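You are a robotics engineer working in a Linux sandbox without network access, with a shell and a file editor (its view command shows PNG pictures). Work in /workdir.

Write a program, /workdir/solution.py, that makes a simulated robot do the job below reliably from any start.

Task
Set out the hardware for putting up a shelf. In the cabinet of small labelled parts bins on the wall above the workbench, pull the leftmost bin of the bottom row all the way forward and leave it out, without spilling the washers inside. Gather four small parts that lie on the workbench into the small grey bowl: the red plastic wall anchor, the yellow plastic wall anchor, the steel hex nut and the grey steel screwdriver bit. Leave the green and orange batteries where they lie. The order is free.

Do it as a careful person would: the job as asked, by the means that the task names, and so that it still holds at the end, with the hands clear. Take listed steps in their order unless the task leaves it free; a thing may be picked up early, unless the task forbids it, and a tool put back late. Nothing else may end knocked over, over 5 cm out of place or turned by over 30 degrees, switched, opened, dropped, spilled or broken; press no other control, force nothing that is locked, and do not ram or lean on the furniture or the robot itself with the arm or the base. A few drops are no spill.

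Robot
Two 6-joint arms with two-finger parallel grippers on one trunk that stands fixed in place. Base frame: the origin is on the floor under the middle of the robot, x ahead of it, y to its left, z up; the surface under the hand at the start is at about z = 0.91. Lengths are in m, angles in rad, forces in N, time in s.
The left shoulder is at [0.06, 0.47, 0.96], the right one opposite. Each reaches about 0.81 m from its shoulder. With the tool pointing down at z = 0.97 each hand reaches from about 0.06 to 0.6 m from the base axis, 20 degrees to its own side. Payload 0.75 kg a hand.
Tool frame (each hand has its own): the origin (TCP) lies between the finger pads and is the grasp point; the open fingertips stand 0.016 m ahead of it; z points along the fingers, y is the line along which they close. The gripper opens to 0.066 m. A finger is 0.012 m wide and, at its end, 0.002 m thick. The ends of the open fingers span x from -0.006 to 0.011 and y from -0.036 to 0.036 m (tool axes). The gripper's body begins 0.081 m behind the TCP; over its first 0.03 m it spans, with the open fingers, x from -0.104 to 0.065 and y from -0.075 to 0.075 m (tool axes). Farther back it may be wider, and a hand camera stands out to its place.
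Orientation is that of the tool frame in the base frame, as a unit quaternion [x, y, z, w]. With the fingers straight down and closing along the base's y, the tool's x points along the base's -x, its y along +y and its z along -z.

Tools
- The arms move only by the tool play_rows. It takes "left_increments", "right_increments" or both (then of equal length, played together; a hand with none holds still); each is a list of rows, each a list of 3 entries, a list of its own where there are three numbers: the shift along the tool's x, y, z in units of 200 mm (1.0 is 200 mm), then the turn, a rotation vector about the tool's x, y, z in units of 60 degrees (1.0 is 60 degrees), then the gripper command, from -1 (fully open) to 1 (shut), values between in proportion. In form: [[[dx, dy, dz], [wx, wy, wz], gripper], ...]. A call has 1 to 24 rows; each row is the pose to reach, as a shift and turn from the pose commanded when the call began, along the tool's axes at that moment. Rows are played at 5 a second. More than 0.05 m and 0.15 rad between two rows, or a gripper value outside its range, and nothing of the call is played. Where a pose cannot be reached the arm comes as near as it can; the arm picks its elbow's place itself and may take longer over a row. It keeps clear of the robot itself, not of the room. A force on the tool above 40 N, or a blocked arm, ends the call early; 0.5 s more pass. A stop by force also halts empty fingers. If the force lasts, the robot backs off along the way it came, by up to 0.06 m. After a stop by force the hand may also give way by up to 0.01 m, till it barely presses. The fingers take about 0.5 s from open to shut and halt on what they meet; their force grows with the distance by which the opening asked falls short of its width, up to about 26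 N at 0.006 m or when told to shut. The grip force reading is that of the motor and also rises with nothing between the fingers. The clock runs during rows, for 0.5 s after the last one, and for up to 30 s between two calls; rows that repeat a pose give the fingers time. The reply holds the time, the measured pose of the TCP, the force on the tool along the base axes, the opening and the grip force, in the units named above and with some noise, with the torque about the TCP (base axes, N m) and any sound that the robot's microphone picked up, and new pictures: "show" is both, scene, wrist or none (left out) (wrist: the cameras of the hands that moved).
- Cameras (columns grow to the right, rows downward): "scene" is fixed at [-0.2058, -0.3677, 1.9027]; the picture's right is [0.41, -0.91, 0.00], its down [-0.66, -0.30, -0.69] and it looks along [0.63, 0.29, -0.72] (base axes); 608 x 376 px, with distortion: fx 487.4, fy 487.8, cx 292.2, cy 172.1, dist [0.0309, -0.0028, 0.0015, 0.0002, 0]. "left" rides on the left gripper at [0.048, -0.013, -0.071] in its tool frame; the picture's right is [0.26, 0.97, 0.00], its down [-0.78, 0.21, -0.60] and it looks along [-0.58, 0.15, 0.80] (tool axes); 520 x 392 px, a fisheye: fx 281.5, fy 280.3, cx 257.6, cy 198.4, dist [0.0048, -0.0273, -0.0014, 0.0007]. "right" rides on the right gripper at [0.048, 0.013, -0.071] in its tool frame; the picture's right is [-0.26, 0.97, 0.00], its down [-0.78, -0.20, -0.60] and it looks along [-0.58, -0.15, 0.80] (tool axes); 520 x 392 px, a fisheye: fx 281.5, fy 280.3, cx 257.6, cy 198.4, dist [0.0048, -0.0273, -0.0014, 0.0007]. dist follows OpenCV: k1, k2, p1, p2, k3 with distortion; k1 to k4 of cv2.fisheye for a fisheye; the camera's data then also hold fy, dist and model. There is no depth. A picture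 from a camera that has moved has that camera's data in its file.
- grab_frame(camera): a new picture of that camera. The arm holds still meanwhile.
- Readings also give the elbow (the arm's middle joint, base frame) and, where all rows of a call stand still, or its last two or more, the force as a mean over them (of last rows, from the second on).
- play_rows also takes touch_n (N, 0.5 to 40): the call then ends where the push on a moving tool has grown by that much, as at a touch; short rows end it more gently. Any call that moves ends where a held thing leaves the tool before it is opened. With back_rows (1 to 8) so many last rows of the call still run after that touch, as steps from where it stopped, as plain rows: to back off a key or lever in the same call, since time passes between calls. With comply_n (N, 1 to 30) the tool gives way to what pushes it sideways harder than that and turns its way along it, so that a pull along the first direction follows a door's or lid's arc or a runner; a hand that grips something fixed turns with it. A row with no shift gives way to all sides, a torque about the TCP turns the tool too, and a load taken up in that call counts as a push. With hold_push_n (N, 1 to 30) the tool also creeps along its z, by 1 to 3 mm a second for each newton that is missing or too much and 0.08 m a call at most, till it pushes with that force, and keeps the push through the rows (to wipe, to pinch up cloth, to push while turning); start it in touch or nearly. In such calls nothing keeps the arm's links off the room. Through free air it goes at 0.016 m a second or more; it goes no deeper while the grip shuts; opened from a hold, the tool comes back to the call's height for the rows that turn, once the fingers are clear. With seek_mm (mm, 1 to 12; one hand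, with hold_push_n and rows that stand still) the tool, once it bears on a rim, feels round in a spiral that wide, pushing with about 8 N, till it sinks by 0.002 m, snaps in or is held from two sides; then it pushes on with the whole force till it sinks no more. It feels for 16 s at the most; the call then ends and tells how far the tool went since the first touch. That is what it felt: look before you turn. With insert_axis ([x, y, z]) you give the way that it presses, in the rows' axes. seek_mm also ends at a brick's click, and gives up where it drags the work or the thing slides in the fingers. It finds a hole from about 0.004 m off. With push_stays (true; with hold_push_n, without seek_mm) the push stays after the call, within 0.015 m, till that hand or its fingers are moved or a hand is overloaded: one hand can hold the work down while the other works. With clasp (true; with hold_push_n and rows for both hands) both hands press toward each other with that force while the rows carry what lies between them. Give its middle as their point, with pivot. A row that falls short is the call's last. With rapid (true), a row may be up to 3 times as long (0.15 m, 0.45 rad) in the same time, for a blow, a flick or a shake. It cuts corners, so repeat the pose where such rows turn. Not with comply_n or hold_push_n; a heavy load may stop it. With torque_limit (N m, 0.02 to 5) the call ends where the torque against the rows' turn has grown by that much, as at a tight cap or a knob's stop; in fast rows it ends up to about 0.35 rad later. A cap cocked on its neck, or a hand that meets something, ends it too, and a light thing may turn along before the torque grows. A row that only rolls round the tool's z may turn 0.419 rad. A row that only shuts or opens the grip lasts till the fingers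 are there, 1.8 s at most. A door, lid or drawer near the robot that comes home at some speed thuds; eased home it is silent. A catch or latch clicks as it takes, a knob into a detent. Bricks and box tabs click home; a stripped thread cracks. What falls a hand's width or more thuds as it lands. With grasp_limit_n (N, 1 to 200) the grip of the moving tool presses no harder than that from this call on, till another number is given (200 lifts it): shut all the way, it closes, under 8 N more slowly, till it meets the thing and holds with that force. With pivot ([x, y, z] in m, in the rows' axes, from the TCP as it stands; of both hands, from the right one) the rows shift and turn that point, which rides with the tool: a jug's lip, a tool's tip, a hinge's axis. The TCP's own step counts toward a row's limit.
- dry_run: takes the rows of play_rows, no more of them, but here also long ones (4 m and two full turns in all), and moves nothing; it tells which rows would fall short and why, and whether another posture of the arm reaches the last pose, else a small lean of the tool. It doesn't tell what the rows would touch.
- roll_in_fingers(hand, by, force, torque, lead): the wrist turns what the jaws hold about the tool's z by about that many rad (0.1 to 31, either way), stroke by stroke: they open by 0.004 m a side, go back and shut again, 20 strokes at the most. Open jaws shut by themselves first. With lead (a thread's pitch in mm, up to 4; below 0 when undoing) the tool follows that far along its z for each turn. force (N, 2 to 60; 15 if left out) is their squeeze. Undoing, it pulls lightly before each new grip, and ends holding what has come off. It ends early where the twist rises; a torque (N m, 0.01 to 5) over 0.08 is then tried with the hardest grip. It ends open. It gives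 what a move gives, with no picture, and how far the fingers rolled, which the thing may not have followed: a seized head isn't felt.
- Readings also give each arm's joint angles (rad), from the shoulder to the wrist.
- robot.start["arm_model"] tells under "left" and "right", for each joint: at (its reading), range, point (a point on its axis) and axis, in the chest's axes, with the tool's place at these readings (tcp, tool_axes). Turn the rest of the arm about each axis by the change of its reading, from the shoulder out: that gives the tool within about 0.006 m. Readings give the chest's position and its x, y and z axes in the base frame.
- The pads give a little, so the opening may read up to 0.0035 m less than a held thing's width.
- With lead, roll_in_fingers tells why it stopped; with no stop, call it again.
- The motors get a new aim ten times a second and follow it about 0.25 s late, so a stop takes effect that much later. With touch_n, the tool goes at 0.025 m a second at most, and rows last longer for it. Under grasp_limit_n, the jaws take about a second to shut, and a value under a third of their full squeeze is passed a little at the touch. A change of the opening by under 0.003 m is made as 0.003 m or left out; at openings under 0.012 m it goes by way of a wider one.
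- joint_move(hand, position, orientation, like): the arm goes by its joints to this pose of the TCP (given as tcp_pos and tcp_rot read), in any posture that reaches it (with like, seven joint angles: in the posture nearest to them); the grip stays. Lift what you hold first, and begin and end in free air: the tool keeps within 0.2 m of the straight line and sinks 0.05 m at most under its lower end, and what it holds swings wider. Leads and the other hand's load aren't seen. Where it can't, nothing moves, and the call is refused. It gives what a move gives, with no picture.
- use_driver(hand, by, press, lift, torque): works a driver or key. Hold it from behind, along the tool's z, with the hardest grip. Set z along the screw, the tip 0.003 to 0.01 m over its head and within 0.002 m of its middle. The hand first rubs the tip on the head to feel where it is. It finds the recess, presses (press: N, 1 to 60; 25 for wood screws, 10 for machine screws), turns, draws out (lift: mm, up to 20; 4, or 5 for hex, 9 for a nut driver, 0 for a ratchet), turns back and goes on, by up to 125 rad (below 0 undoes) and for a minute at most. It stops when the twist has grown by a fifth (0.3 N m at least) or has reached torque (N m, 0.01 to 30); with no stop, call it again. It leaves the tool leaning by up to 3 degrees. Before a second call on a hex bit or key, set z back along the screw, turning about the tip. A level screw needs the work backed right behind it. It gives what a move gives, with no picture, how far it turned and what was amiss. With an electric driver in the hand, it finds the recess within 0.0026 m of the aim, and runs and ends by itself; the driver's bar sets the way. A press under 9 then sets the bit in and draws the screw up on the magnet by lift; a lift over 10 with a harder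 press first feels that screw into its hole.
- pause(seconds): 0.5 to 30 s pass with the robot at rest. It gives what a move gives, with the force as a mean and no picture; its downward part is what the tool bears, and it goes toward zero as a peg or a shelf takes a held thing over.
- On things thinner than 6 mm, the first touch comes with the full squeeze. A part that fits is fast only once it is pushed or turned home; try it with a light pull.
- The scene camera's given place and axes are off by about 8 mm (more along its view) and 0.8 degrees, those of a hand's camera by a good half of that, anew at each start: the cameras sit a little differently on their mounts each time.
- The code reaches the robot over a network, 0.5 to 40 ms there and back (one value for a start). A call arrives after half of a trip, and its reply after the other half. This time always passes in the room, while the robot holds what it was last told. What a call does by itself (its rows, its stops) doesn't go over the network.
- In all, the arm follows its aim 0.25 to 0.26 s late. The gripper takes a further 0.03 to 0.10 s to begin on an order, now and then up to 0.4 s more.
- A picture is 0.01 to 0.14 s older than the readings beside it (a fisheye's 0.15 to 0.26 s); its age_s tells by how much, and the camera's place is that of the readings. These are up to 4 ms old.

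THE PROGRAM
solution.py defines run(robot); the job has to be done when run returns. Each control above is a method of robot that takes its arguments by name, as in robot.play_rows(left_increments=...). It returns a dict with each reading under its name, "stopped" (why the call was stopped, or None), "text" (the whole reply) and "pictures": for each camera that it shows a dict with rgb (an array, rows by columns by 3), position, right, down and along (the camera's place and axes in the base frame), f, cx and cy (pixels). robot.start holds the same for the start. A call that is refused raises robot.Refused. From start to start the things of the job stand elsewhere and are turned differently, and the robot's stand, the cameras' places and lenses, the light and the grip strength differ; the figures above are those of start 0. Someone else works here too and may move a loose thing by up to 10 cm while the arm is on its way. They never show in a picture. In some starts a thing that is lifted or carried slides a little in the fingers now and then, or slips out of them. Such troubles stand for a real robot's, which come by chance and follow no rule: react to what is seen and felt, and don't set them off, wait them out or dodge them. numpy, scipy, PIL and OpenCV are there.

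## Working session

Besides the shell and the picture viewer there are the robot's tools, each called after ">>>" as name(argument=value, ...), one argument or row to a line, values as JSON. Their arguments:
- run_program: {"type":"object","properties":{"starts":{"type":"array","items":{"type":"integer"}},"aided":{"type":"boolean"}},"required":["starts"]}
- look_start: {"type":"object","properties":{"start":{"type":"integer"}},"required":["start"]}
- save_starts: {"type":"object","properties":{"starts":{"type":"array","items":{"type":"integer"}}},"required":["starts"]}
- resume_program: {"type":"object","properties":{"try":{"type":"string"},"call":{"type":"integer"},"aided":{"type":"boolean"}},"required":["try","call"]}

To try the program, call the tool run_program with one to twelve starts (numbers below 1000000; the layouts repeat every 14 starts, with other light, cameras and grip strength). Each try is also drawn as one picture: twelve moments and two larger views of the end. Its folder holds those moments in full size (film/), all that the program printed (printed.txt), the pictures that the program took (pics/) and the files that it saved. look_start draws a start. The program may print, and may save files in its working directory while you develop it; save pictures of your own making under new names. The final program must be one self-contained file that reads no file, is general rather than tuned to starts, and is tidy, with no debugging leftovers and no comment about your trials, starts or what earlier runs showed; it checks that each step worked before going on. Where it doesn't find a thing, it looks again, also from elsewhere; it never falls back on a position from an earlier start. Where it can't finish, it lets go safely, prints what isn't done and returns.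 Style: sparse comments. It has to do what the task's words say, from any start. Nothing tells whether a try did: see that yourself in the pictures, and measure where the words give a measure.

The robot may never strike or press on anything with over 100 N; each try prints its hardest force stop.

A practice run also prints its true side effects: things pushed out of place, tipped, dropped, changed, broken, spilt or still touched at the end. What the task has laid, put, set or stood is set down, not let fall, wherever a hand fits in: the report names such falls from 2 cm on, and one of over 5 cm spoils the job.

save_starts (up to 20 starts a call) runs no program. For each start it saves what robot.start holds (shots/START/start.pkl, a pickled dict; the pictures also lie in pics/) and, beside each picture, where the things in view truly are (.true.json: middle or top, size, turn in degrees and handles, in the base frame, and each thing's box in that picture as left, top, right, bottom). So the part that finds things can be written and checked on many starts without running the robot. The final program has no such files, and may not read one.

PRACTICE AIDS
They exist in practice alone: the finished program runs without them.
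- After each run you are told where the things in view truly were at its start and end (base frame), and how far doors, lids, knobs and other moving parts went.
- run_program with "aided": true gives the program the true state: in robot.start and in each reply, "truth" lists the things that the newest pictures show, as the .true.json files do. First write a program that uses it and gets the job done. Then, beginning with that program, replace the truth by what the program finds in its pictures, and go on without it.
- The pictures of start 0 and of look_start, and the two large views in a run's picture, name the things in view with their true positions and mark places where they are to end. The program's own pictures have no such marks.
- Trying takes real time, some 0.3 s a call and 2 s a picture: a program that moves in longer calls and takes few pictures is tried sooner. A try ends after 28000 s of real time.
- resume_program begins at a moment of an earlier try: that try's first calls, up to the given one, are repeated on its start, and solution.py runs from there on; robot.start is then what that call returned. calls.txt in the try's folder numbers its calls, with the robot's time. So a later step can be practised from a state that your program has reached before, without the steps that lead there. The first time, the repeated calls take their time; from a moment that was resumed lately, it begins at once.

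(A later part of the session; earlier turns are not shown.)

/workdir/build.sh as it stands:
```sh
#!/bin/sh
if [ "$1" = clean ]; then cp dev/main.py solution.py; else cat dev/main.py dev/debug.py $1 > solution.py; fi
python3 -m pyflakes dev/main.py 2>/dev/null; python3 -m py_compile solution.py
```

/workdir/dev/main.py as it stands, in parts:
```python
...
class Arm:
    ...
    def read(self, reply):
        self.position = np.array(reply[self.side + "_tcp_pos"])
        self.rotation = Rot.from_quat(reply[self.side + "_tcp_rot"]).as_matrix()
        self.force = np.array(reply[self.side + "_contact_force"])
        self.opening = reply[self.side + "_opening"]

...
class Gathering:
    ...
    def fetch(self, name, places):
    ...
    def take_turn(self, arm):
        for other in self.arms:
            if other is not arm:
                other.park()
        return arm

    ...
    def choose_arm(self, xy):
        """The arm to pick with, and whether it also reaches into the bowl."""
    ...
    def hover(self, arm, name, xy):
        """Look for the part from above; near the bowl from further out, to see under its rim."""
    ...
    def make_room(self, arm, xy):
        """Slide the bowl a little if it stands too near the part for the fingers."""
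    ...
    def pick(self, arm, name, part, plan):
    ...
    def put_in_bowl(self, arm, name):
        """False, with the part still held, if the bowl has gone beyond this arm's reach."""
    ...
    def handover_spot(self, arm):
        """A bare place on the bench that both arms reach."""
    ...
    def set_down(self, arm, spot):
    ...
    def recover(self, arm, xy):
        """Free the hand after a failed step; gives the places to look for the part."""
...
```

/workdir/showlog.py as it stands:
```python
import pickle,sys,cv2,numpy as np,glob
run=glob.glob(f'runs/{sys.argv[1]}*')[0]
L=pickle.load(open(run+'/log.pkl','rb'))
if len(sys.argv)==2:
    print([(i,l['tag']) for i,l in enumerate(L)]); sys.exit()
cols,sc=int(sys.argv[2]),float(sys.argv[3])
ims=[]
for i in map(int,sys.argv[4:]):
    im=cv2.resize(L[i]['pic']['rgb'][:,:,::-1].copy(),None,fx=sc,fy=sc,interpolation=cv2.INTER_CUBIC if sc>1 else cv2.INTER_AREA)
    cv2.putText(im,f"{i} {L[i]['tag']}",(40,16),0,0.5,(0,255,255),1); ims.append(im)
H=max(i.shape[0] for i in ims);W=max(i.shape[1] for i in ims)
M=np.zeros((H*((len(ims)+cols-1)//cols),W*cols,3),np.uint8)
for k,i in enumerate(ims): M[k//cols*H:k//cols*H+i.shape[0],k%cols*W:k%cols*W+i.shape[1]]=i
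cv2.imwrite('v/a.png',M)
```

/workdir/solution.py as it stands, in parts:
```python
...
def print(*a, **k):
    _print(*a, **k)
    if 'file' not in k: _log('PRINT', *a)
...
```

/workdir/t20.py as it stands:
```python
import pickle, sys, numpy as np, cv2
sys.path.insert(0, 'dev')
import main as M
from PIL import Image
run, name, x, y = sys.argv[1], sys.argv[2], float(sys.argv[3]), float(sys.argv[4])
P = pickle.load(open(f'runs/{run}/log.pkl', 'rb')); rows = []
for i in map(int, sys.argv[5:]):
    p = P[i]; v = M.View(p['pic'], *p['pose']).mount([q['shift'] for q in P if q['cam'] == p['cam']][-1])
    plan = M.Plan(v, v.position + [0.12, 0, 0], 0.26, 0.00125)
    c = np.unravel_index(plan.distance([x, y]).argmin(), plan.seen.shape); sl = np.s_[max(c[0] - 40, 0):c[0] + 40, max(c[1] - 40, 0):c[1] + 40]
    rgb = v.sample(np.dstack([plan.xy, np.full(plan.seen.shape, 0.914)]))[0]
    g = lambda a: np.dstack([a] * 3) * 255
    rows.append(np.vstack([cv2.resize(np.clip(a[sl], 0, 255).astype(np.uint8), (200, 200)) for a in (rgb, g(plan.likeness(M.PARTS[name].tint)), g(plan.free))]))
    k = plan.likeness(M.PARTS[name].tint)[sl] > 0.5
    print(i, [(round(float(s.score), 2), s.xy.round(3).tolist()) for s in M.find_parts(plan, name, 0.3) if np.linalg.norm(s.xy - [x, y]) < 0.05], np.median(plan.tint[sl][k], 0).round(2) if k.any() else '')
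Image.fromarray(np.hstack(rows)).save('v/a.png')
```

>>> run_program(
  starts=[1009,1011,1013],
)

```text
start 1009: the program ran to its end; ended at 967 s after 628 calls; force stops 0; side effects: none; picture: runs/019_start1009/film.png
truly, at the start (base frame, m): grommets drawer middle [0.826, -0.474, 1.146], slid to 0.0 (shut 0.0, open 0.09); wall anchor middle [0.319, 0.082, 0.914], turned -43.0 degrees; small bowl middle [0.312, -0.062, 0.937], turned -173.0 degrees; wall anchor middle [0.344, 0.297, 0.914], turned 47.0 degrees; hex nut middle [0.309, -0.239, 0.914], turned 97.0 degrees; driver bit middle [0.299, -0.3, 0.914], turned 49.0 degrees; dehydrator dial middle [0.528, 0.58, 1.12], turned to 0.0 degrees (shut 0.0, open 120.0); middle bracket screw head middle [0.38, -0.71, 0.97], turned to 0.0 degrees (shut 0.0, open 360.0); empty can middle [0.635, -0.51, 0.975], turned 30.0 degrees; empty can middle [0.635, -0.42, 0.975], turned -110.0 degrees; AA battery middle [0.508, -0.231, 0.917], turned -16.0 degrees; AA battery middle [0.471, -0.18, 0.917], turned -66.0 degrees; top drying tray middle [0.642, 0.68, 1.029], slid to 0.0 (shut 0.0, open 0.2); recycling crate middle [0.68, -0.51, 0.97], turned -90.0 degrees; middle drying tray middle [0.642, 0.68, 0.967], slid to 0.0 (shut 0.0, open 0.2)
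truly, at the end (base frame, m): grommets drawer middle [0.736, -0.474, 1.146], slid to 0.09 (shut 0.0, open 0.09); wall anchor middle [0.31, -0.064, 0.921], turned 153.0 degrees; small bowl middle [0.32, -0.058, 0.937], turned -168.0 degrees; wall anchor middle [0.305, 0.012, 0.928], turned 29.0 degrees; hex nut middle [0.324, -0.063, 0.927], turned 23.0 degrees; driver bit middle [0.307, -0.051, 0.92], turned 155.0 degrees; dehydrator dial middle [0.528, 0.58, 1.12], turned to 0.0 degrees (shut 0.0, open 120.0); left bracket screw head middle [0.38, -0.65, 0.97], turned to 0.0 degrees (shut 0.0, open 360.0); middle bracket screw head middle [0.38, -0.71, 0.97], turned to 0.0 degrees (shut 0.0, open 360.0); empty can middle [0.635, -0.51, 0.975], turned 30.0 degrees; empty can middle [0.635, -0.42, 0.975], turned -110.0 degrees; AA battery middle [0.508, -0.231, 0.917], turned -16.0 degrees; top drying tray middle [0.642, 0.68, 1.029], slid to 0.0 (shut 0.0, open 0.2); AA battery middle [0.471, -0.18, 0.917], turned -66.0 degrees; recycling crate middle [0.68, -0.51, 0.97], turned -90.0 degrees; flat washer middle [0.739, -0.474, 1.134], turned -180.0 degrees
truly, parts that move: grommets drawer slides from 0 (shut) to 90 (open) mm: 0 at the start, 0 to 90 on the way, 90 at the end; dehydrator dial turns from 0 (shut) to 120 (open) degrees: 0 at the start, 0 to 0 on the way, 0 at the end; middle bracket screw head turns from 0 (shut) to 360 (open) degrees: 0 at the start, 0 to 0 on the way, 0 at the end; top drying tray slides from 0 (shut) to 200 (open) mm: 0 at the start, 0 to 0 on the way, 0 at the end; middle drying tray slides from 0 (shut) to 200 (open) mm: 0 at the start, 0 to 0 on the way, 0 at the end; left bracket screw head turns from 0 (shut) to 360 (open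) degrees: 0 at the start, 0 to 0 on the way, 0 at the end; test key slides from 0 (shut) to 2 (open) mm: -0 at the start, -0 to -0 on the way, -0 at the end; workbench top drawer slides from 0 (shut) to 420 (open) mm: 0 at the start, 0 to 0 on the way, 0 at the end
hex nut: it slipped from the fingers
screwdriver bit: it slipped from the fingers
red anchor: it slipped from the fingers
yellow anchor: it slipped from the fingers
yellow anchor: it no longer lies under the hand
yellow anchor: it no longer lies under the hand
yellow anchor: it no longer lies under the hand
yellow anchor: it no longer lies under the hand
yellow anchor: it no longer lies under the hand
yellow anchor: it no longer lies under the hand
yellow anchor: it no longer lies under the hand
yellow anchor: it no longer lies under the hand
yellow anchor: it no longer lies under the hand
yellow anchor: it no longer lies under the hand
yellow anchor: it no longer lies under the hand
yellow anchor: it no longer lies under the hand
yellow anchor: it no longer lies under the hand
yellow anchor: it no longer lies under the hand
yellow anchor: it no longer lies under the hand
yellow anchor: it no longer lies under the hand
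yellow anchor: it no longer lies under the hand
yellow anchor: it no longer lies under the hand
yellow anchor: it no longer lies under the hand
yellow anchor: it no longer lies under the hand
yellow anchor: it no longer lies under the hand
yellow anchor: it no longer lies under the hand
yellow anchor: it no longer lies under the hand
yellow anchor: it no longer lies under the hand
yellow anchor: it no longer lies under the hand
yellow anchor: it no longer lies under the hand
yellow anchor: it no longer lies under the hand
Not done: the yellow anchor is not known to be in the bowl.

start 1011: the program ran to its end; ended at 620 s after 412 calls; force stops 0; side effects: none; picture: runs/019_start1011/film.png
truly, at the start (base frame, m): grommets drawer middle [0.826, -0.424, 1.146], slid to 0.0 (shut 0.0, open 0.09); wall anchor middle [0.465, 0.106, 0.914], turned 135.0 degrees; small bowl middle [0.396, -0.022, 0.937], turned -1.0 degrees; wall anchor middle [0.445, 0.338, 0.914], turned 23.0 degrees; hex nut middle [0.379, -0.237, 0.914], turned 32.0 degrees; driver bit middle [0.274, -0.028, 0.914], turned 159.0 degrees; dehydrator dial middle [0.528, 0.63, 1.12], turned to 0.0 degrees (shut 0.0, open 120.0); empty can middle [0.635, -0.46, 0.975], turned 30.0 degrees; empty can middle [0.635, -0.37, 0.975], turned -110.0 degrees; spare drill battery middle [0.495, 0.18, 0.934], turned -85.0 degrees; AA battery middle [0.508, -0.181, 0.917], turned -16.0 degrees; recycling crate middle [0.68, -0.46, 0.97], turned -90.0 degrees; top drying tray middle [0.642, 0.73, 1.029], slid to 0.0 (shut 0.0, open 0.2); AA battery middle [0.471, -0.13, 0.917], turned -66.0 degrees
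truly, at the end (base frame, m): grommets drawer middle [0.736, -0.424, 1.146], slid to 0.09 (shut 0.0, open 0.09); wall anchor middle [0.387, -0.027, 0.921], turned 35.0 degrees; small bowl middle [0.4, -0.024, 0.937], turned -1.0 degrees; wall anchor middle [0.407, -0.029, 0.921], turned 28.0 degrees; hex nut middle [0.398, -0.001, 0.921], turned -40.0 degrees; driver bit middle [0.33, -0.026, 0.913], turned -35.0 degrees; left bracket screw head middle [0.38, -0.6, 0.97], turned to 0.0 degrees (shut 0.0, open 360.0); left bracket screw middle [0.38, -0.6, 0.96], slid to 0.0 (shut 0.0, open 0.016); dehydrator dial middle [0.528, 0.63, 1.12], turned to 0.0 degrees (shut 0.0, open 120.0); middle bracket screw head middle [0.38, -0.66, 0.97], turned to 0.0 degrees (shut 0.0, open 360.0); middle bracket screw middle [0.38, -0.66, 0.96], slid to 0.0 (shut 0.0, open 0.016); right bracket screw head middle [0.38, -0.72, 0.954], turned to 0.0 degrees (shut 0.0, open 360.0); empty can middle [0.635, -0.46, 0.975], turned 30.0 degrees; empty can middle [0.635, -0.37, 0.975], turned -110.0 degrees; spare drill battery middle [0.495, 0.18, 0.934], turned -85.0 degrees; AA battery middle [0.508, -0.181, 0.917], turned -16.0 degrees
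truly, parts that move: grommets drawer slides from 0 (shut) to 90 (open) mm: 0 at the start, 0 to 90 on the way, 90 at the end; dehydrator dial turns from 0 (shut) to 120 (open) degrees: 0 at the start, 0 to 0 on the way, 0 at the end; top drying tray slides from 0 (shut) to 200 (open) mm: 0 at the start, 0 to 0 on the way, 0 at the end; paint cupboard drawer slides from 0 (shut) to 420 (open) mm: 0 at the start, 0 to 0 on the way, 0 at the end; test key slides from 0 (shut) to 2 (open) mm: -0 at the start, -0 to -0 on the way, -0 at the end; workbench top drawer slides from 0 (shut) to 420 (open) mm: 0 at the start, 0 to 0 on the way, 0 at the end; left bracket screw head turns from 0 (shut) to 360 (open) degrees: 0 at the start, 0 to 0 on the way, 0 at the end; left bracket screw slides from 0 (shut) to 16 (open) mm: 0 at the start, 0 to 0 on the way, 0 at the end
hex nut: it slipped from the fingers
screwdriver bit: it slipped from the fingers
red anchor: it slipped from the fingers
yellow anchor: it slipped from the fingers
yellow anchor: the grasp missed
Not done: the hex nut is not known to be in the bowl.
Not done: the screwdriver bit is not known to be in the bowl.

start 1013: the program ran to its end; ended at 442 s after 346 calls; force stops 0; side effects: none; picture: runs/019_start1013/film.png
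truly, at the start (base frame, m): grommets drawer middle [0.826, -0.474, 1.146], slid to 0.0 (shut 0.0, open 0.09); wall anchor middle [0.278, 0.089, 0.914], turned -80.0 degrees; small bowl middle [0.36, -0.029, 0.937], turned 77.0 degrees; wall anchor middle [0.399, 0.227, 0.914], turned -8.0 degrees; hex nut middle [0.377, -0.24, 0.914], turned 119.0 degrees; driver bit middle [0.306, -0.235, 0.914], turned -103.0 degrees; dehydrator dial middle [0.528, 0.58, 1.12], turned to 0.0 degrees (shut 0.0, open 120.0); left bracket screw head middle [0.38, -0.65, 0.97], turned to 0.0 degrees (shut 0.0, open 360.0); middle bracket screw head middle [0.38, -0.71, 0.97], turned to 0.0 degrees (shut 0.0, open 360.0); right bracket screw head middle [0.38, -0.77, 0.954], turned to 0.0 degrees (shut 0.0, open 360.0); empty can middle [0.635, -0.51, 0.975], turned 30.0 degrees; empty can middle [0.635, -0.42, 0.975], turned -110.0 degrees; AA battery middle [0.508, -0.231, 0.917], turned -16.0 degrees; AA battery middle [0.471, -0.18, 0.917], turned -66.0 degrees; top drying tray middle [0.642, 0.68, 1.029], slid to 0.0 (shut 0.0, open 0.2); recycling crate middle [0.68, -0.51, 0.97], turned -90.0 degrees
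truly, at the end (base frame, m): grommets drawer middle [0.736, -0.474, 1.146], slid to 0.09 (shut 0.0, open 0.09); wall anchor middle [0.334, -0.036, 0.924], turned -151.0 degrees; small bowl middle [0.356, -0.039, 0.937], turned 86.0 degrees; wall anchor middle [0.359, -0.031, 0.928], turned -143.0 degrees; hex nut middle [0.362, -0.046, 0.921], turned 83.0 degrees; driver bit middle [0.351, -0.036, 0.92], turned -39.0 degrees; dehydrator dial middle [0.528, 0.58, 1.12], turned to 0.0 degrees (shut 0.0, open 120.0); left bracket screw head middle [0.38, -0.65, 0.97], turned to 0.0 degrees (shut 0.0, open 360.0); middle bracket screw head middle [0.38, -0.71, 0.97], turned to 0.0 degrees (shut 0.0, open 360.0); right bracket screw head middle [0.38, -0.77, 0.954], turned to 0.0 degrees (shut 0.0, open 360.0); empty can middle [0.635, -0.51, 0.975], turned 30.0 degrees; empty can middle [0.635, -0.42, 0.975], turned -110.0 degrees; AA battery middle [0.508, -0.231, 0.917], turned -16.0 degrees; top drying tray middle [0.642, 0.68, 1.029], slid to 0.0 (shut 0.0, open 0.2); AA battery middle [0.471, -0.18, 0.917], turned -66.0 degrees; recycling crate middle [0.68, -0.51, 0.97], turned -90.0 degrees
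truly, parts that move: grommets drawer slides from 0 (shut) to 90 (open) mm: 0 at the start, 0 to 90 on the way, 90 at the end; dehydrator dial turns from 0 (shut) to 120 (open) degrees: 0 at the start, 0 to 0 on the way, 0 at the end; left bracket screw head turns from 0 (shut) to 360 (open) degrees: 0 at the start, 0 to 0 on the way, 0 at the end; middle bracket screw head turns from 0 (shut) to 360 (open) degrees: 0 at the start, 0 to 0 on the way, 0 at the end; right bracket screw head turns from 0 (shut) to 360 (open) degrees: 0 at the start, 0 to 0 on the way, 0 at the end; top drying tray slides from 0 (shut) to 200 (open) mm: 0 at the start, 0 to 0 on the way, 0 at the end; test key slides from 0 (shut) to 2 (open) mm: -0 at the start, -0 to -0 on the way, -0 at the end; left bracket screw slides from 0 (shut) to 16 (open) mm: 0 at the start, 0 to 0 on the way, 0 at the end
hex nut: it slipped from the fingers
screwdriver bit: it slipped from the fingers
red anchor: it slipped from the fingers
yellow anchor: it slipped from the fingers
Done: the four parts are in the bowl and the bin is out.
```

```bash
cd /workdir && grep -n "PIC\|PRINT\|find_parts scr\|find_bowl" runs/019_start1011/log.txt | awk '/drop scr/{f=1} f' | cut -c1-110 | head -22; python3 showlog.py 019_start1009 | tr ')' '\n' | grep -v survey | sed -n 42,56p | tr -d '\n'
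```

```text
136:PRINT fault: drop screwdriver bit [-0.0749 -0.0024]
139:PRINT screwdriver bit: it slipped from the fingers
141:78 PIC 21 hover<fetch 
145:    find_bowl 0.64 [394.3 -11. ]
147:80 PIC 22 hover<fetch 
149:    find_bowl 0.59 [393.5 -22.9]
151:82 PIC 23 hover<fetch 
154:    find_bowl 0.95 [391.7 -14.2]
157:85 PIC 24 hover<fetch 
160:    find_bowl 0.64 [382.3 -16.8]
162:87 PIC 25 hover<fetch 
165:89 PIC 26 hover<fetch 
170:92 PIC 27 sight<pick 
173:94 PIC 28 sight<pick 
183:103 PIC 29 sight<pick 
188:PRINT fault: drop red anchor [0.0365 0.0565]
191:PRINT red anchor: it slipped from the fingers
193:110 PIC 30 hover<fetch 
195:    find_bowl 0.50 [389.1 -29.2]
199:113 PIC 31 sight<pick 
202:115 PIC 32 sight<pick 
213:125 PIC 33 sight<pick 
, (49, 'slide_bowl<make_room', (50, 'hover<fetch', (51, 'sight<pick', (52, 'hover<fetch', (53, 'sight<pick', (54, 'hover<fetch', (55, 'sight<pick', (56, 'hover<fetch', (57, 'sight<pick', (58, 'hover<fetch', (59, 'sight<pick', (60, 'hover<fetch', (61, 'sight<pick', (62, 'slide_bowl<put_bowl_back', (63, 'slide_bowl<put_bowl_back'
```

```bash
cd /workdir && python3 showlog.py 019_start1011 3 1 21 23 24 && cp v/a.png v/b.png && python3 showlog.py 019_start1009 3 1 50 51 53 && python3 -c "
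import cv2,numpy as np
cv2.imwrite('v/a.png',np.vstack([cv2.imread('v/b.png'),cv2.imread('v/a.png')]))"
```

```text
(no output)
```

View /workdir/v/a.png

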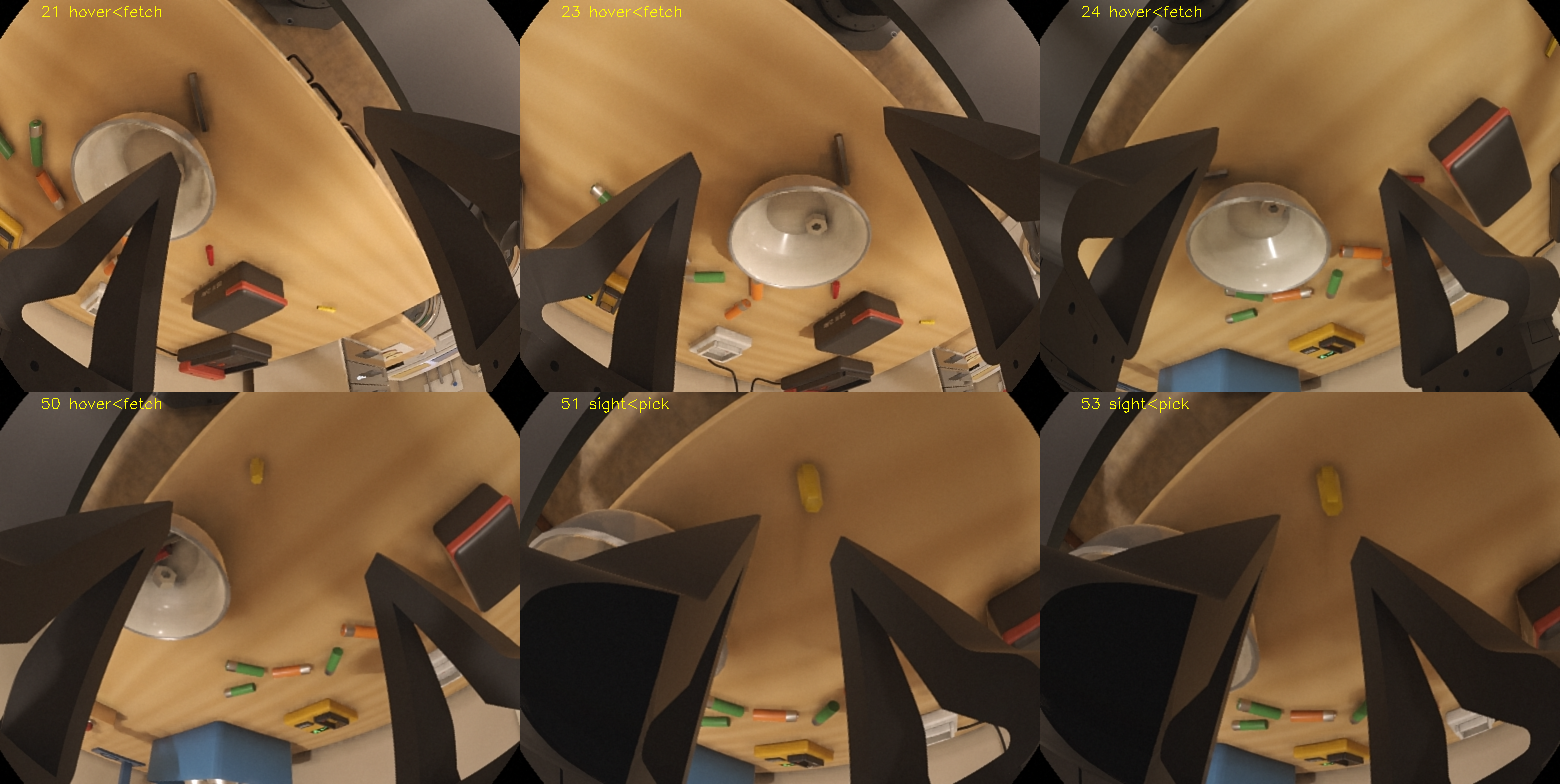

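```bash
cd /workdir && python3 t20.py 019_start1011 "screwdriver bit" 0.327 -0.02 21 23 && cp v/a.png v/b.png && python3 t20.py 018_start1009 "screwdriver bit" 0.278 -0.105 26 && cp v/a.png v/c.png && python3 t20.py 019_start1011 "screwdriver bit" 0.274 -0.028 3 7 17 && python3 -c "
import cv2,numpy as np
cv2.imwrite('v/a.png',np.hstack([cv2.imread('v/b.png'),cv2.imread('v/c.png'),cv2.imread('v/a.png')]))"; cat t21.py; grep -h "find_parts screw" -B3 runs/01[125]*/log.txt | grep -A3 "PIC.*hover" | grep -o "screwdriver bit [0-9.]*" | awk '{print $3}' | sort -n | tr '\n' ' '
```

```text
21 [(0.42, [0.334, -0.015])] [-0.11 -0.26]
23 [(0.48, [0.331, -0.018])] [-0.13 -0.28]
26 [(0.65, [0.275, -0.105]), (0.41, [0.241, -0.113]), (0.38, [0.241, -0.089])] [-0.13 -0.22]
3 [(0.72, [0.276, -0.019])] [-0.12 -0.24]
7 [(0.95, [0.253, -0.028]), (0.35, [0.252, -0.029]), (0.33, [0.253, -0.028])] [-0.17 -0.26]
17 [(0.81, [0.274, -0.02])] [-0.15 -0.28]
import pickle, sys, glob, json, numpy as np, cv2
sys.path.insert(0, 'dev')
import main as M
np.set_printoptions(precision=2, suppress=True, linewidth=200)
RED = {0:(.274,.031),2:(.274,.105),5:(.278,.089),6:(.402,.01),9:(.279,.046),13:(.372,-.007),3:(.465,.106)}
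def truth(s):
    L = [t for f in glob.glob(f'shots/{s % 14}/pics/*.true.json') for t in (lambda j: j if isinstance(j, list) else j['things'])(json.load(open(f)))]
    c = lambda t: t.get('centre') or t.get('top')
    A = sorted({tuple(c(t)[:2]) for t in L if t['name'] == 'wall anchor'}, key=lambda p: p[1])
    T = {n: next((c(t)[:2] for t in L if t['name'] == k), None) for n, k in (('hex nut', 'hex nut'), ('screwdriver bit', 'driver bit'))}
    T['red anchor'], T['yellow anchor'] = (A[0], A[-1]) if len(A) == 2 else (None, None)
    return T
def views(pat):
    for d in sorted(sum([glob.glob(f'runs/{p}*/log.pkl') for p in pat], [])):
        P = pickle.load(open(d, 'rb')); s = int(d.split('start')[1].split('/')[0]); T = truth(s); first = True
        for i, p in enumerate(P):
            if 'survey' not in p['tag']: first = False
            if 'survey' in p['tag']:
                yield s, i, first, T, M.View(p['pic'], *p['pose']).mount([q['shift'] for q in P if q['cam'] == p['cam']][-1])
if __name__ == '__main__':
    for s, i, first, T, v in views(['008', '010', '011']):
        if not first or T['yellow anchor'] is None: continue
        plan = M.Plan(v, np.array(T['yellow anchor']), 0.05, 0.001)
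        if plan.seen[25:-25, 25:-25].min() == 0: continue
        r, g, b = np.moveaxis(M.blur(v.sample(np.dstack([plan.xy, np.full(plan.seen.shape, 0.914)]))[0], 0.8), 2, 0)
        hue = (g - b) / np.maximum(r - b, 1); sat = (r - b) / (r + 1); wood = plan.free > 0.99
        h = hue - np.median(hue[wood]); top = np.argsort(-(h * plan.seen * (sat > 0.25)).ravel())[:220]
        f = M.find_parts(plan, 'yellow anchor', 0.2)
        print(s, i, 'score %.2f' % (f[0].score if f else 0), 'wood hue %.2f sd %.3f sat %.2f R %.0f' % (np.median(hue[wood]), 1.5 * np.median(np.abs(h[wood])), np.median(sat[wood]), np.median(r[wood])), 'part', np.percentile(h.ravel()[top], [5, 50, 95]), 'sat', np.percentile(sat.ravel()[top], [2, 50]))
0.87 0.92 0.92 0.95 0.96 0.96 0.97 0.97 0.98 0.98 0.98 0.98 0.99 0.99 0.99 1.00 1.00 1.00 1.00 1.00 
```

View /workdir/v/a.png

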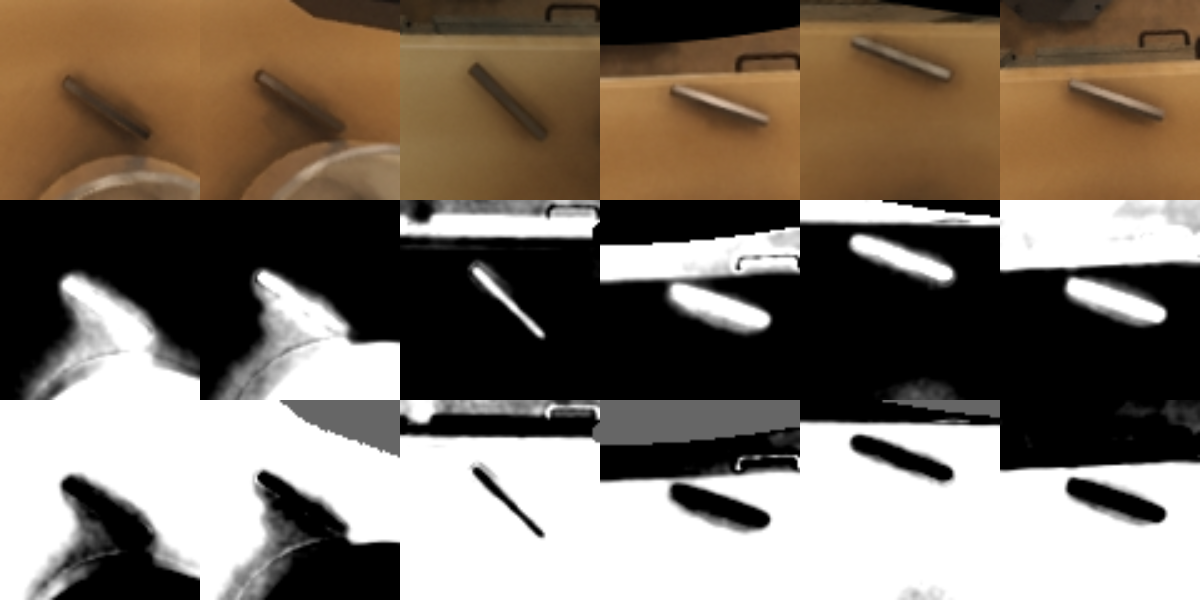

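```bash
cd /workdir && sed -n '/^class Gathering/,/    def grasp_rotation/p' dev/main.py; sed -n '/    def recover/,/^class BinPull/p' dev/main.py; python3 -m pyflakes dev/main.py; awk 'length>120' dev/main.py; grep -n "open(\|pickle\|truth\|import " dev/main.py
```

```text
class Gathering:
    STATIONS = (((0.30, 0.43, 0), (0.29, 0.31, 0), (0.29, 0.19, 0.1), (0.29, 0.08, 0.3)),
                ((0.38, 0.42, 0.2), (0.38, 0.26, 0.3), (0.36, 0.08, 0.7), (0.25, 0.04, 0.2), (0.24, 0.36, -0.2)))
    BOWL_LEAN, PICK_LEAN = np.radians(25.5), np.radians(40)

    def __init__(self, arms):
        self.arms = arms
        self.bowl, self.slid = None, np.zeros(2)
        self.placed = set()

    def run(self):
        """Fetch what lies on the bench till a fresh look finds nothing left; gives what is missing."""
        stations, empty_looks = self.STATIONS[0], 0
        for _ in range(7):
            found = self.survey(stations)
            if not found and len(self.placed) == len(PARTS):
                break
            if found and self.bowl is not None:
                for name, places in found.items():
                    self.placed.discard(name)
                    self.fetch(name, places)
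                    self.put_bowl_back()
            else:
                empty_looks += 1
                if empty_looks > 2:
                    break
            stations = self.STATIONS[empty_looks % 2]
        return [name for name in PARTS if name not in self.placed]

    def survey(self, stations):
        for arm in self.arms:
            arm.park()
        views = [view for arm in self.arms for view in arm.look_from(stations)]
        looks = [(Plan(view, view.position + [0.12, 0, 0], 0.26, 0.00125),
                  find_bowl(view, view.position + [0.1, 0, 0], 0.27)) for view in views]
        bowls = [rim for _, rims in looks for rim in rims if self.within_reach(rim.xy)]
        self.bowl = max(bowls, key=lambda rim: rim.score).xy if bowls else None
        found = {}
        for name, kind in PARTS.items():
            for part in self.on_bench(looks, name, 0.75 if name in self.placed else kind.least):
                if all(np.linalg.norm(part.xy - xy) > 0.05 for xy in found.get(name, [])):
                    found.setdefault(name, []).append(part.xy)
        return found

    def within_reach(self, xy):
        return min(arm.lean(np.r_[xy, BENCH + 0.07]) for arm in self.arms) < self.PICK_LEAN

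    def on_bench(self, looks, name, least):
        """Sightings of the part, best first. One that is not in the open is sought right beside the bowl."""
        seen = [part for plan, _ in looks for part in find_parts(plan, name, least) if self.within_reach(part.xy)
                and (self.bowl is None or np.linalg.norm(part.xy - self.bowl) > 0.045)]
        if not seen and name not in self.placed:
            seen = [part for plan, rims in looks for rim in rims for part in find_parts(plan.without(rim), name, 0.5)
                    if 0.04 < np.linalg.norm(part.xy - rim.xy) < 0.09]
        return sorted(seen, key=lambda part: -part.score)

    def fetch(self, name, places):
        for _ in range(8):
            try:
                part = None
                while places and part is None:
                    xy = places.pop(0)
                    arm, direct = self.choose_arm(xy)
                    self.take_turn(arm)
                    spot = None if direct else self.handover_spot(arm)
                    part, plan = self.hover(arm, name, xy)
                if part is None:
                    return
                moved, xy = np.linalg.norm(part.xy - xy) > 0.02, part.xy
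                if not (moved and self.choose_arm(xy) != (arm, direct) or self.make_room(arm, xy)):
                    self.pick(arm, name, part, plan)
                    if direct and self.put_in_bowl(arm, name):
                        self.placed.add(name)
                        return
                    xy = self.set_down(arm, spot)
                places.insert(0, xy)
            except StepFailed as trouble:
                print(f"{name}: {trouble}")
                places[:0] = self.recover(arm, xy)

    def take_turn(self, arm):
        for other in self.arms:
            if other is not arm:
                other.park()
        return arm

    def bowl_lean(self, arm):
        return arm.lean(np.r_[self.bowl, BENCH + 0.03], heights=(0, CARRY - BENCH - 0.03))

    def choose_arm(self, xy):
        """The arm to pick with, and whether it also reaches into the bowl."""
        leans = {arm: arm.lean(np.r_[xy, BENCH + 0.07]) for arm in self.arms}
        by_reach = sorted(self.arms, key=lambda arm: np.linalg.norm(xy - arm.shoulder[:2]))
        for arm in by_reach:
            if self.serves_bowl(arm) and leans[arm] <= max(np.radians(14), leans[by_reach[0]]):
                return arm, True
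        return by_reach[0], False

    def serves_bowl(self, arm):
        return self.bowl_lean(arm) <= max(self.BOWL_LEAN, min(map(self.bowl_lean, self.arms)))

    def hover(self, arm, name, xy):
        """Look for the part from above; near the bowl from further out, to see under its rim."""
        shift, ahead = self.off_bowl(xy, 0.12), heading(arm.azimuth(xy))
        point = np.r_[xy + shift - max(shift @ ahead - 0.02, 0) * ahead, HOVER]
        arm.rise(CARRY)
        arm.go(point, arm.facing(point), OPEN)
        view = arm.look()
        plan = Plan(view, xy, 0.17, 0.001)
        parts = self.on_bench([(plan, self.follow_bowl(view))], name, PARTS[name].least - 0.05)
        return (parts[0] if parts else None), plan

    def off_bowl(self, xy, distance):
        """The shift that takes a place at least so far from the bowl's middle."""
        return (xy - self.bowl) * max(distance / (np.linalg.norm(xy - self.bowl) + 1e-9) - 1, 0)

    def follow_bowl(self, view):
        rims = find_bowl(view, self.bowl, 0.19)
        if rims:
            self.bowl = rims[0].xy
        return rims

    def make_room(self, arm, xy):
        """Slide the bowl a little if it stands too near the part for the fingers."""
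        total = self.slid - self.off_bowl(xy, 0.097)
        shift = total * 0.04 / max(np.linalg.norm(total), 0.04) - self.slid
        if np.linalg.norm(shift) < 0.013:
            return False
        self.slide_bowl(arm, shift)
        return True

    def put_bowl_back(self):
        for _ in range(2):
            if np.linalg.norm(self.slid) > 0.018:
                arm = self.take_turn(min(self.arms, key=self.bowl_lean))
                try:
                    self.slide_bowl(arm, -self.slid)
                except StepFailed as trouble:
                    print(f"bowl: {trouble}")
                    arm.rise(CARRY)

    def slide_bowl(self, arm, shift):
        """Pinch the nearer side of the rim, in line with the shift so that the bowl does not turn."""
        azimuth = arm.azimuth(self.bowl)
        across = wrap(np.arctan2(shift[1], shift[0]) - azimuth, np.pi)
        inward = heading(azimuth + across)

        def rim(moved=0):
            return np.r_[self.bowl + moved - (BOWL_RADIUS - 0.004) * inward, BENCH + BOWL_HEIGHT]

        lean = max(arm.lean(rim(moved), 0.01, (0, 0.05)) for moved in (0, shift)) * heading(azimuth)
        rotation = pointing_down(azimuth + wrap(across + np.pi / 2, np.pi), lean + 0.15 * inward)
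        arm.rise(CARRY)
        arm.go(backed(rim(), rotation, 0.05), rotation, 0.036)
        self.follow_bowl(arm.look())
        before = self.bowl
        arm.go(backed(rim(), rotation, 0.03), rotation, step=0.008)
        arm.go(rim(), rotation, step=0.006)
        arm.grip(0)
        arm.move(arm.position + np.r_[shift, 0], step=0.004)
        arm.grip(0.036)
        arm.move(backed(arm.position, rotation, 0.05), step=0.008)
        self.bowl = before + shift
        self.follow_bowl(arm.look())
        self.slid = self.slid + self.bowl - before

    def grasp_rotation(self, arm, kind, part, plan, gap):
    def recover(self, arm, xy):
        """Free the hand after a failed step; gives the places to look for the part."""
        held = arm.width == 0
        arm.rise(CARRY)
        for _ in range(3 if held and arm.opening > 0.002 else 0):
            try:
                return [self.set_down(arm, None)]
            except StepFailed:
                arm.rise(CARRY)
        round_bowl = self.bowl + BOWL_RADIUS * heading(np.radians([70, 130, -130, -70]) * arm.sign).T
        return [arm.position[:2], *round_bowl] if held else [xy]


class BinPull:
2:import copy
3:import time
4:from collections import namedtuple
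6:import cv2
7:import numpy as np
8:from scipy.optimize import least_squares
9:from scipy.spatial.transform import Rotation as Rot
python3.13: No module named pyflakes
```

```bash
cd /workdir && python3 - <<'E'
s=open('dev/main.py').read()
a=s.index("    def fetch(self"); b=s.index("    def take_turn(self")
s=s[:a]+'''    def fetch(self, name, places):
        tries = 0
        while places and tries < 8:
            xy = places.pop(0)
            arm, direct = self.choose_arm(xy)
            self.take_turn(arm)
            try:
                spot = None if direct else self.handover_spot(arm)
                part, plan = self.hover(arm, name, xy)
                if part is None:
                    continue
                wrong_arm = np.linalg.norm(part.xy - xy) > 0.02 and self.choose_arm(part.xy) != (arm, direct)
                xy = part.xy
                if not wrong_arm and not self.make_room(arm, xy):
                    self.pick(arm, name, part, plan)
                    if direct and self.put_in_bowl(arm, name):
                        self.placed.add(name)
                        return
                    xy = self.set_down(arm, spot)
                places.insert(0, xy)
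            except StepFailed as trouble:
                print(f"{name}: {trouble}")
                places[:0] = self.recover(arm, xy)
            tries += 1

'''+s[b:]
s=s.replace('''"""Slide the bowl a little if it stands too near the part for the fingers."""''','''"""Slide the bowl a little if it stands too near the part for the fingers; True if it was slid."""''')
open('dev/main.py','w').write(s)
import ast,re,collections
t=ast.parse(s); W=collections.Counter(re.findall(r'[A-Za-z_]\w*',s))
names={n.name for n in ast.walk(t) if isinstance(n,(ast.FunctionDef,ast.ClassDef))}|{n.id for n in ast.walk(t) if isinstance(n,ast.Name)}|{n.attr for n in ast.walk(t) if isinstance(n,ast.Attribute) and isinstance(n.ctx,ast.Store)}
import builtins
print([n for n in names if W[n]<2 and not hasattr(builtins,n)])
E
./build.sh clean; cmp solution.py dev/main.py; awk 'length>120' solution.py; wc -l solution.py; python3 -c "print([s%14 for s in range(2001,2013)])"
```

```text
[]
938 solution.py
[13, 0, 1, 2, 3, 4, 5, 6, 7, 8, 9, 10]
```

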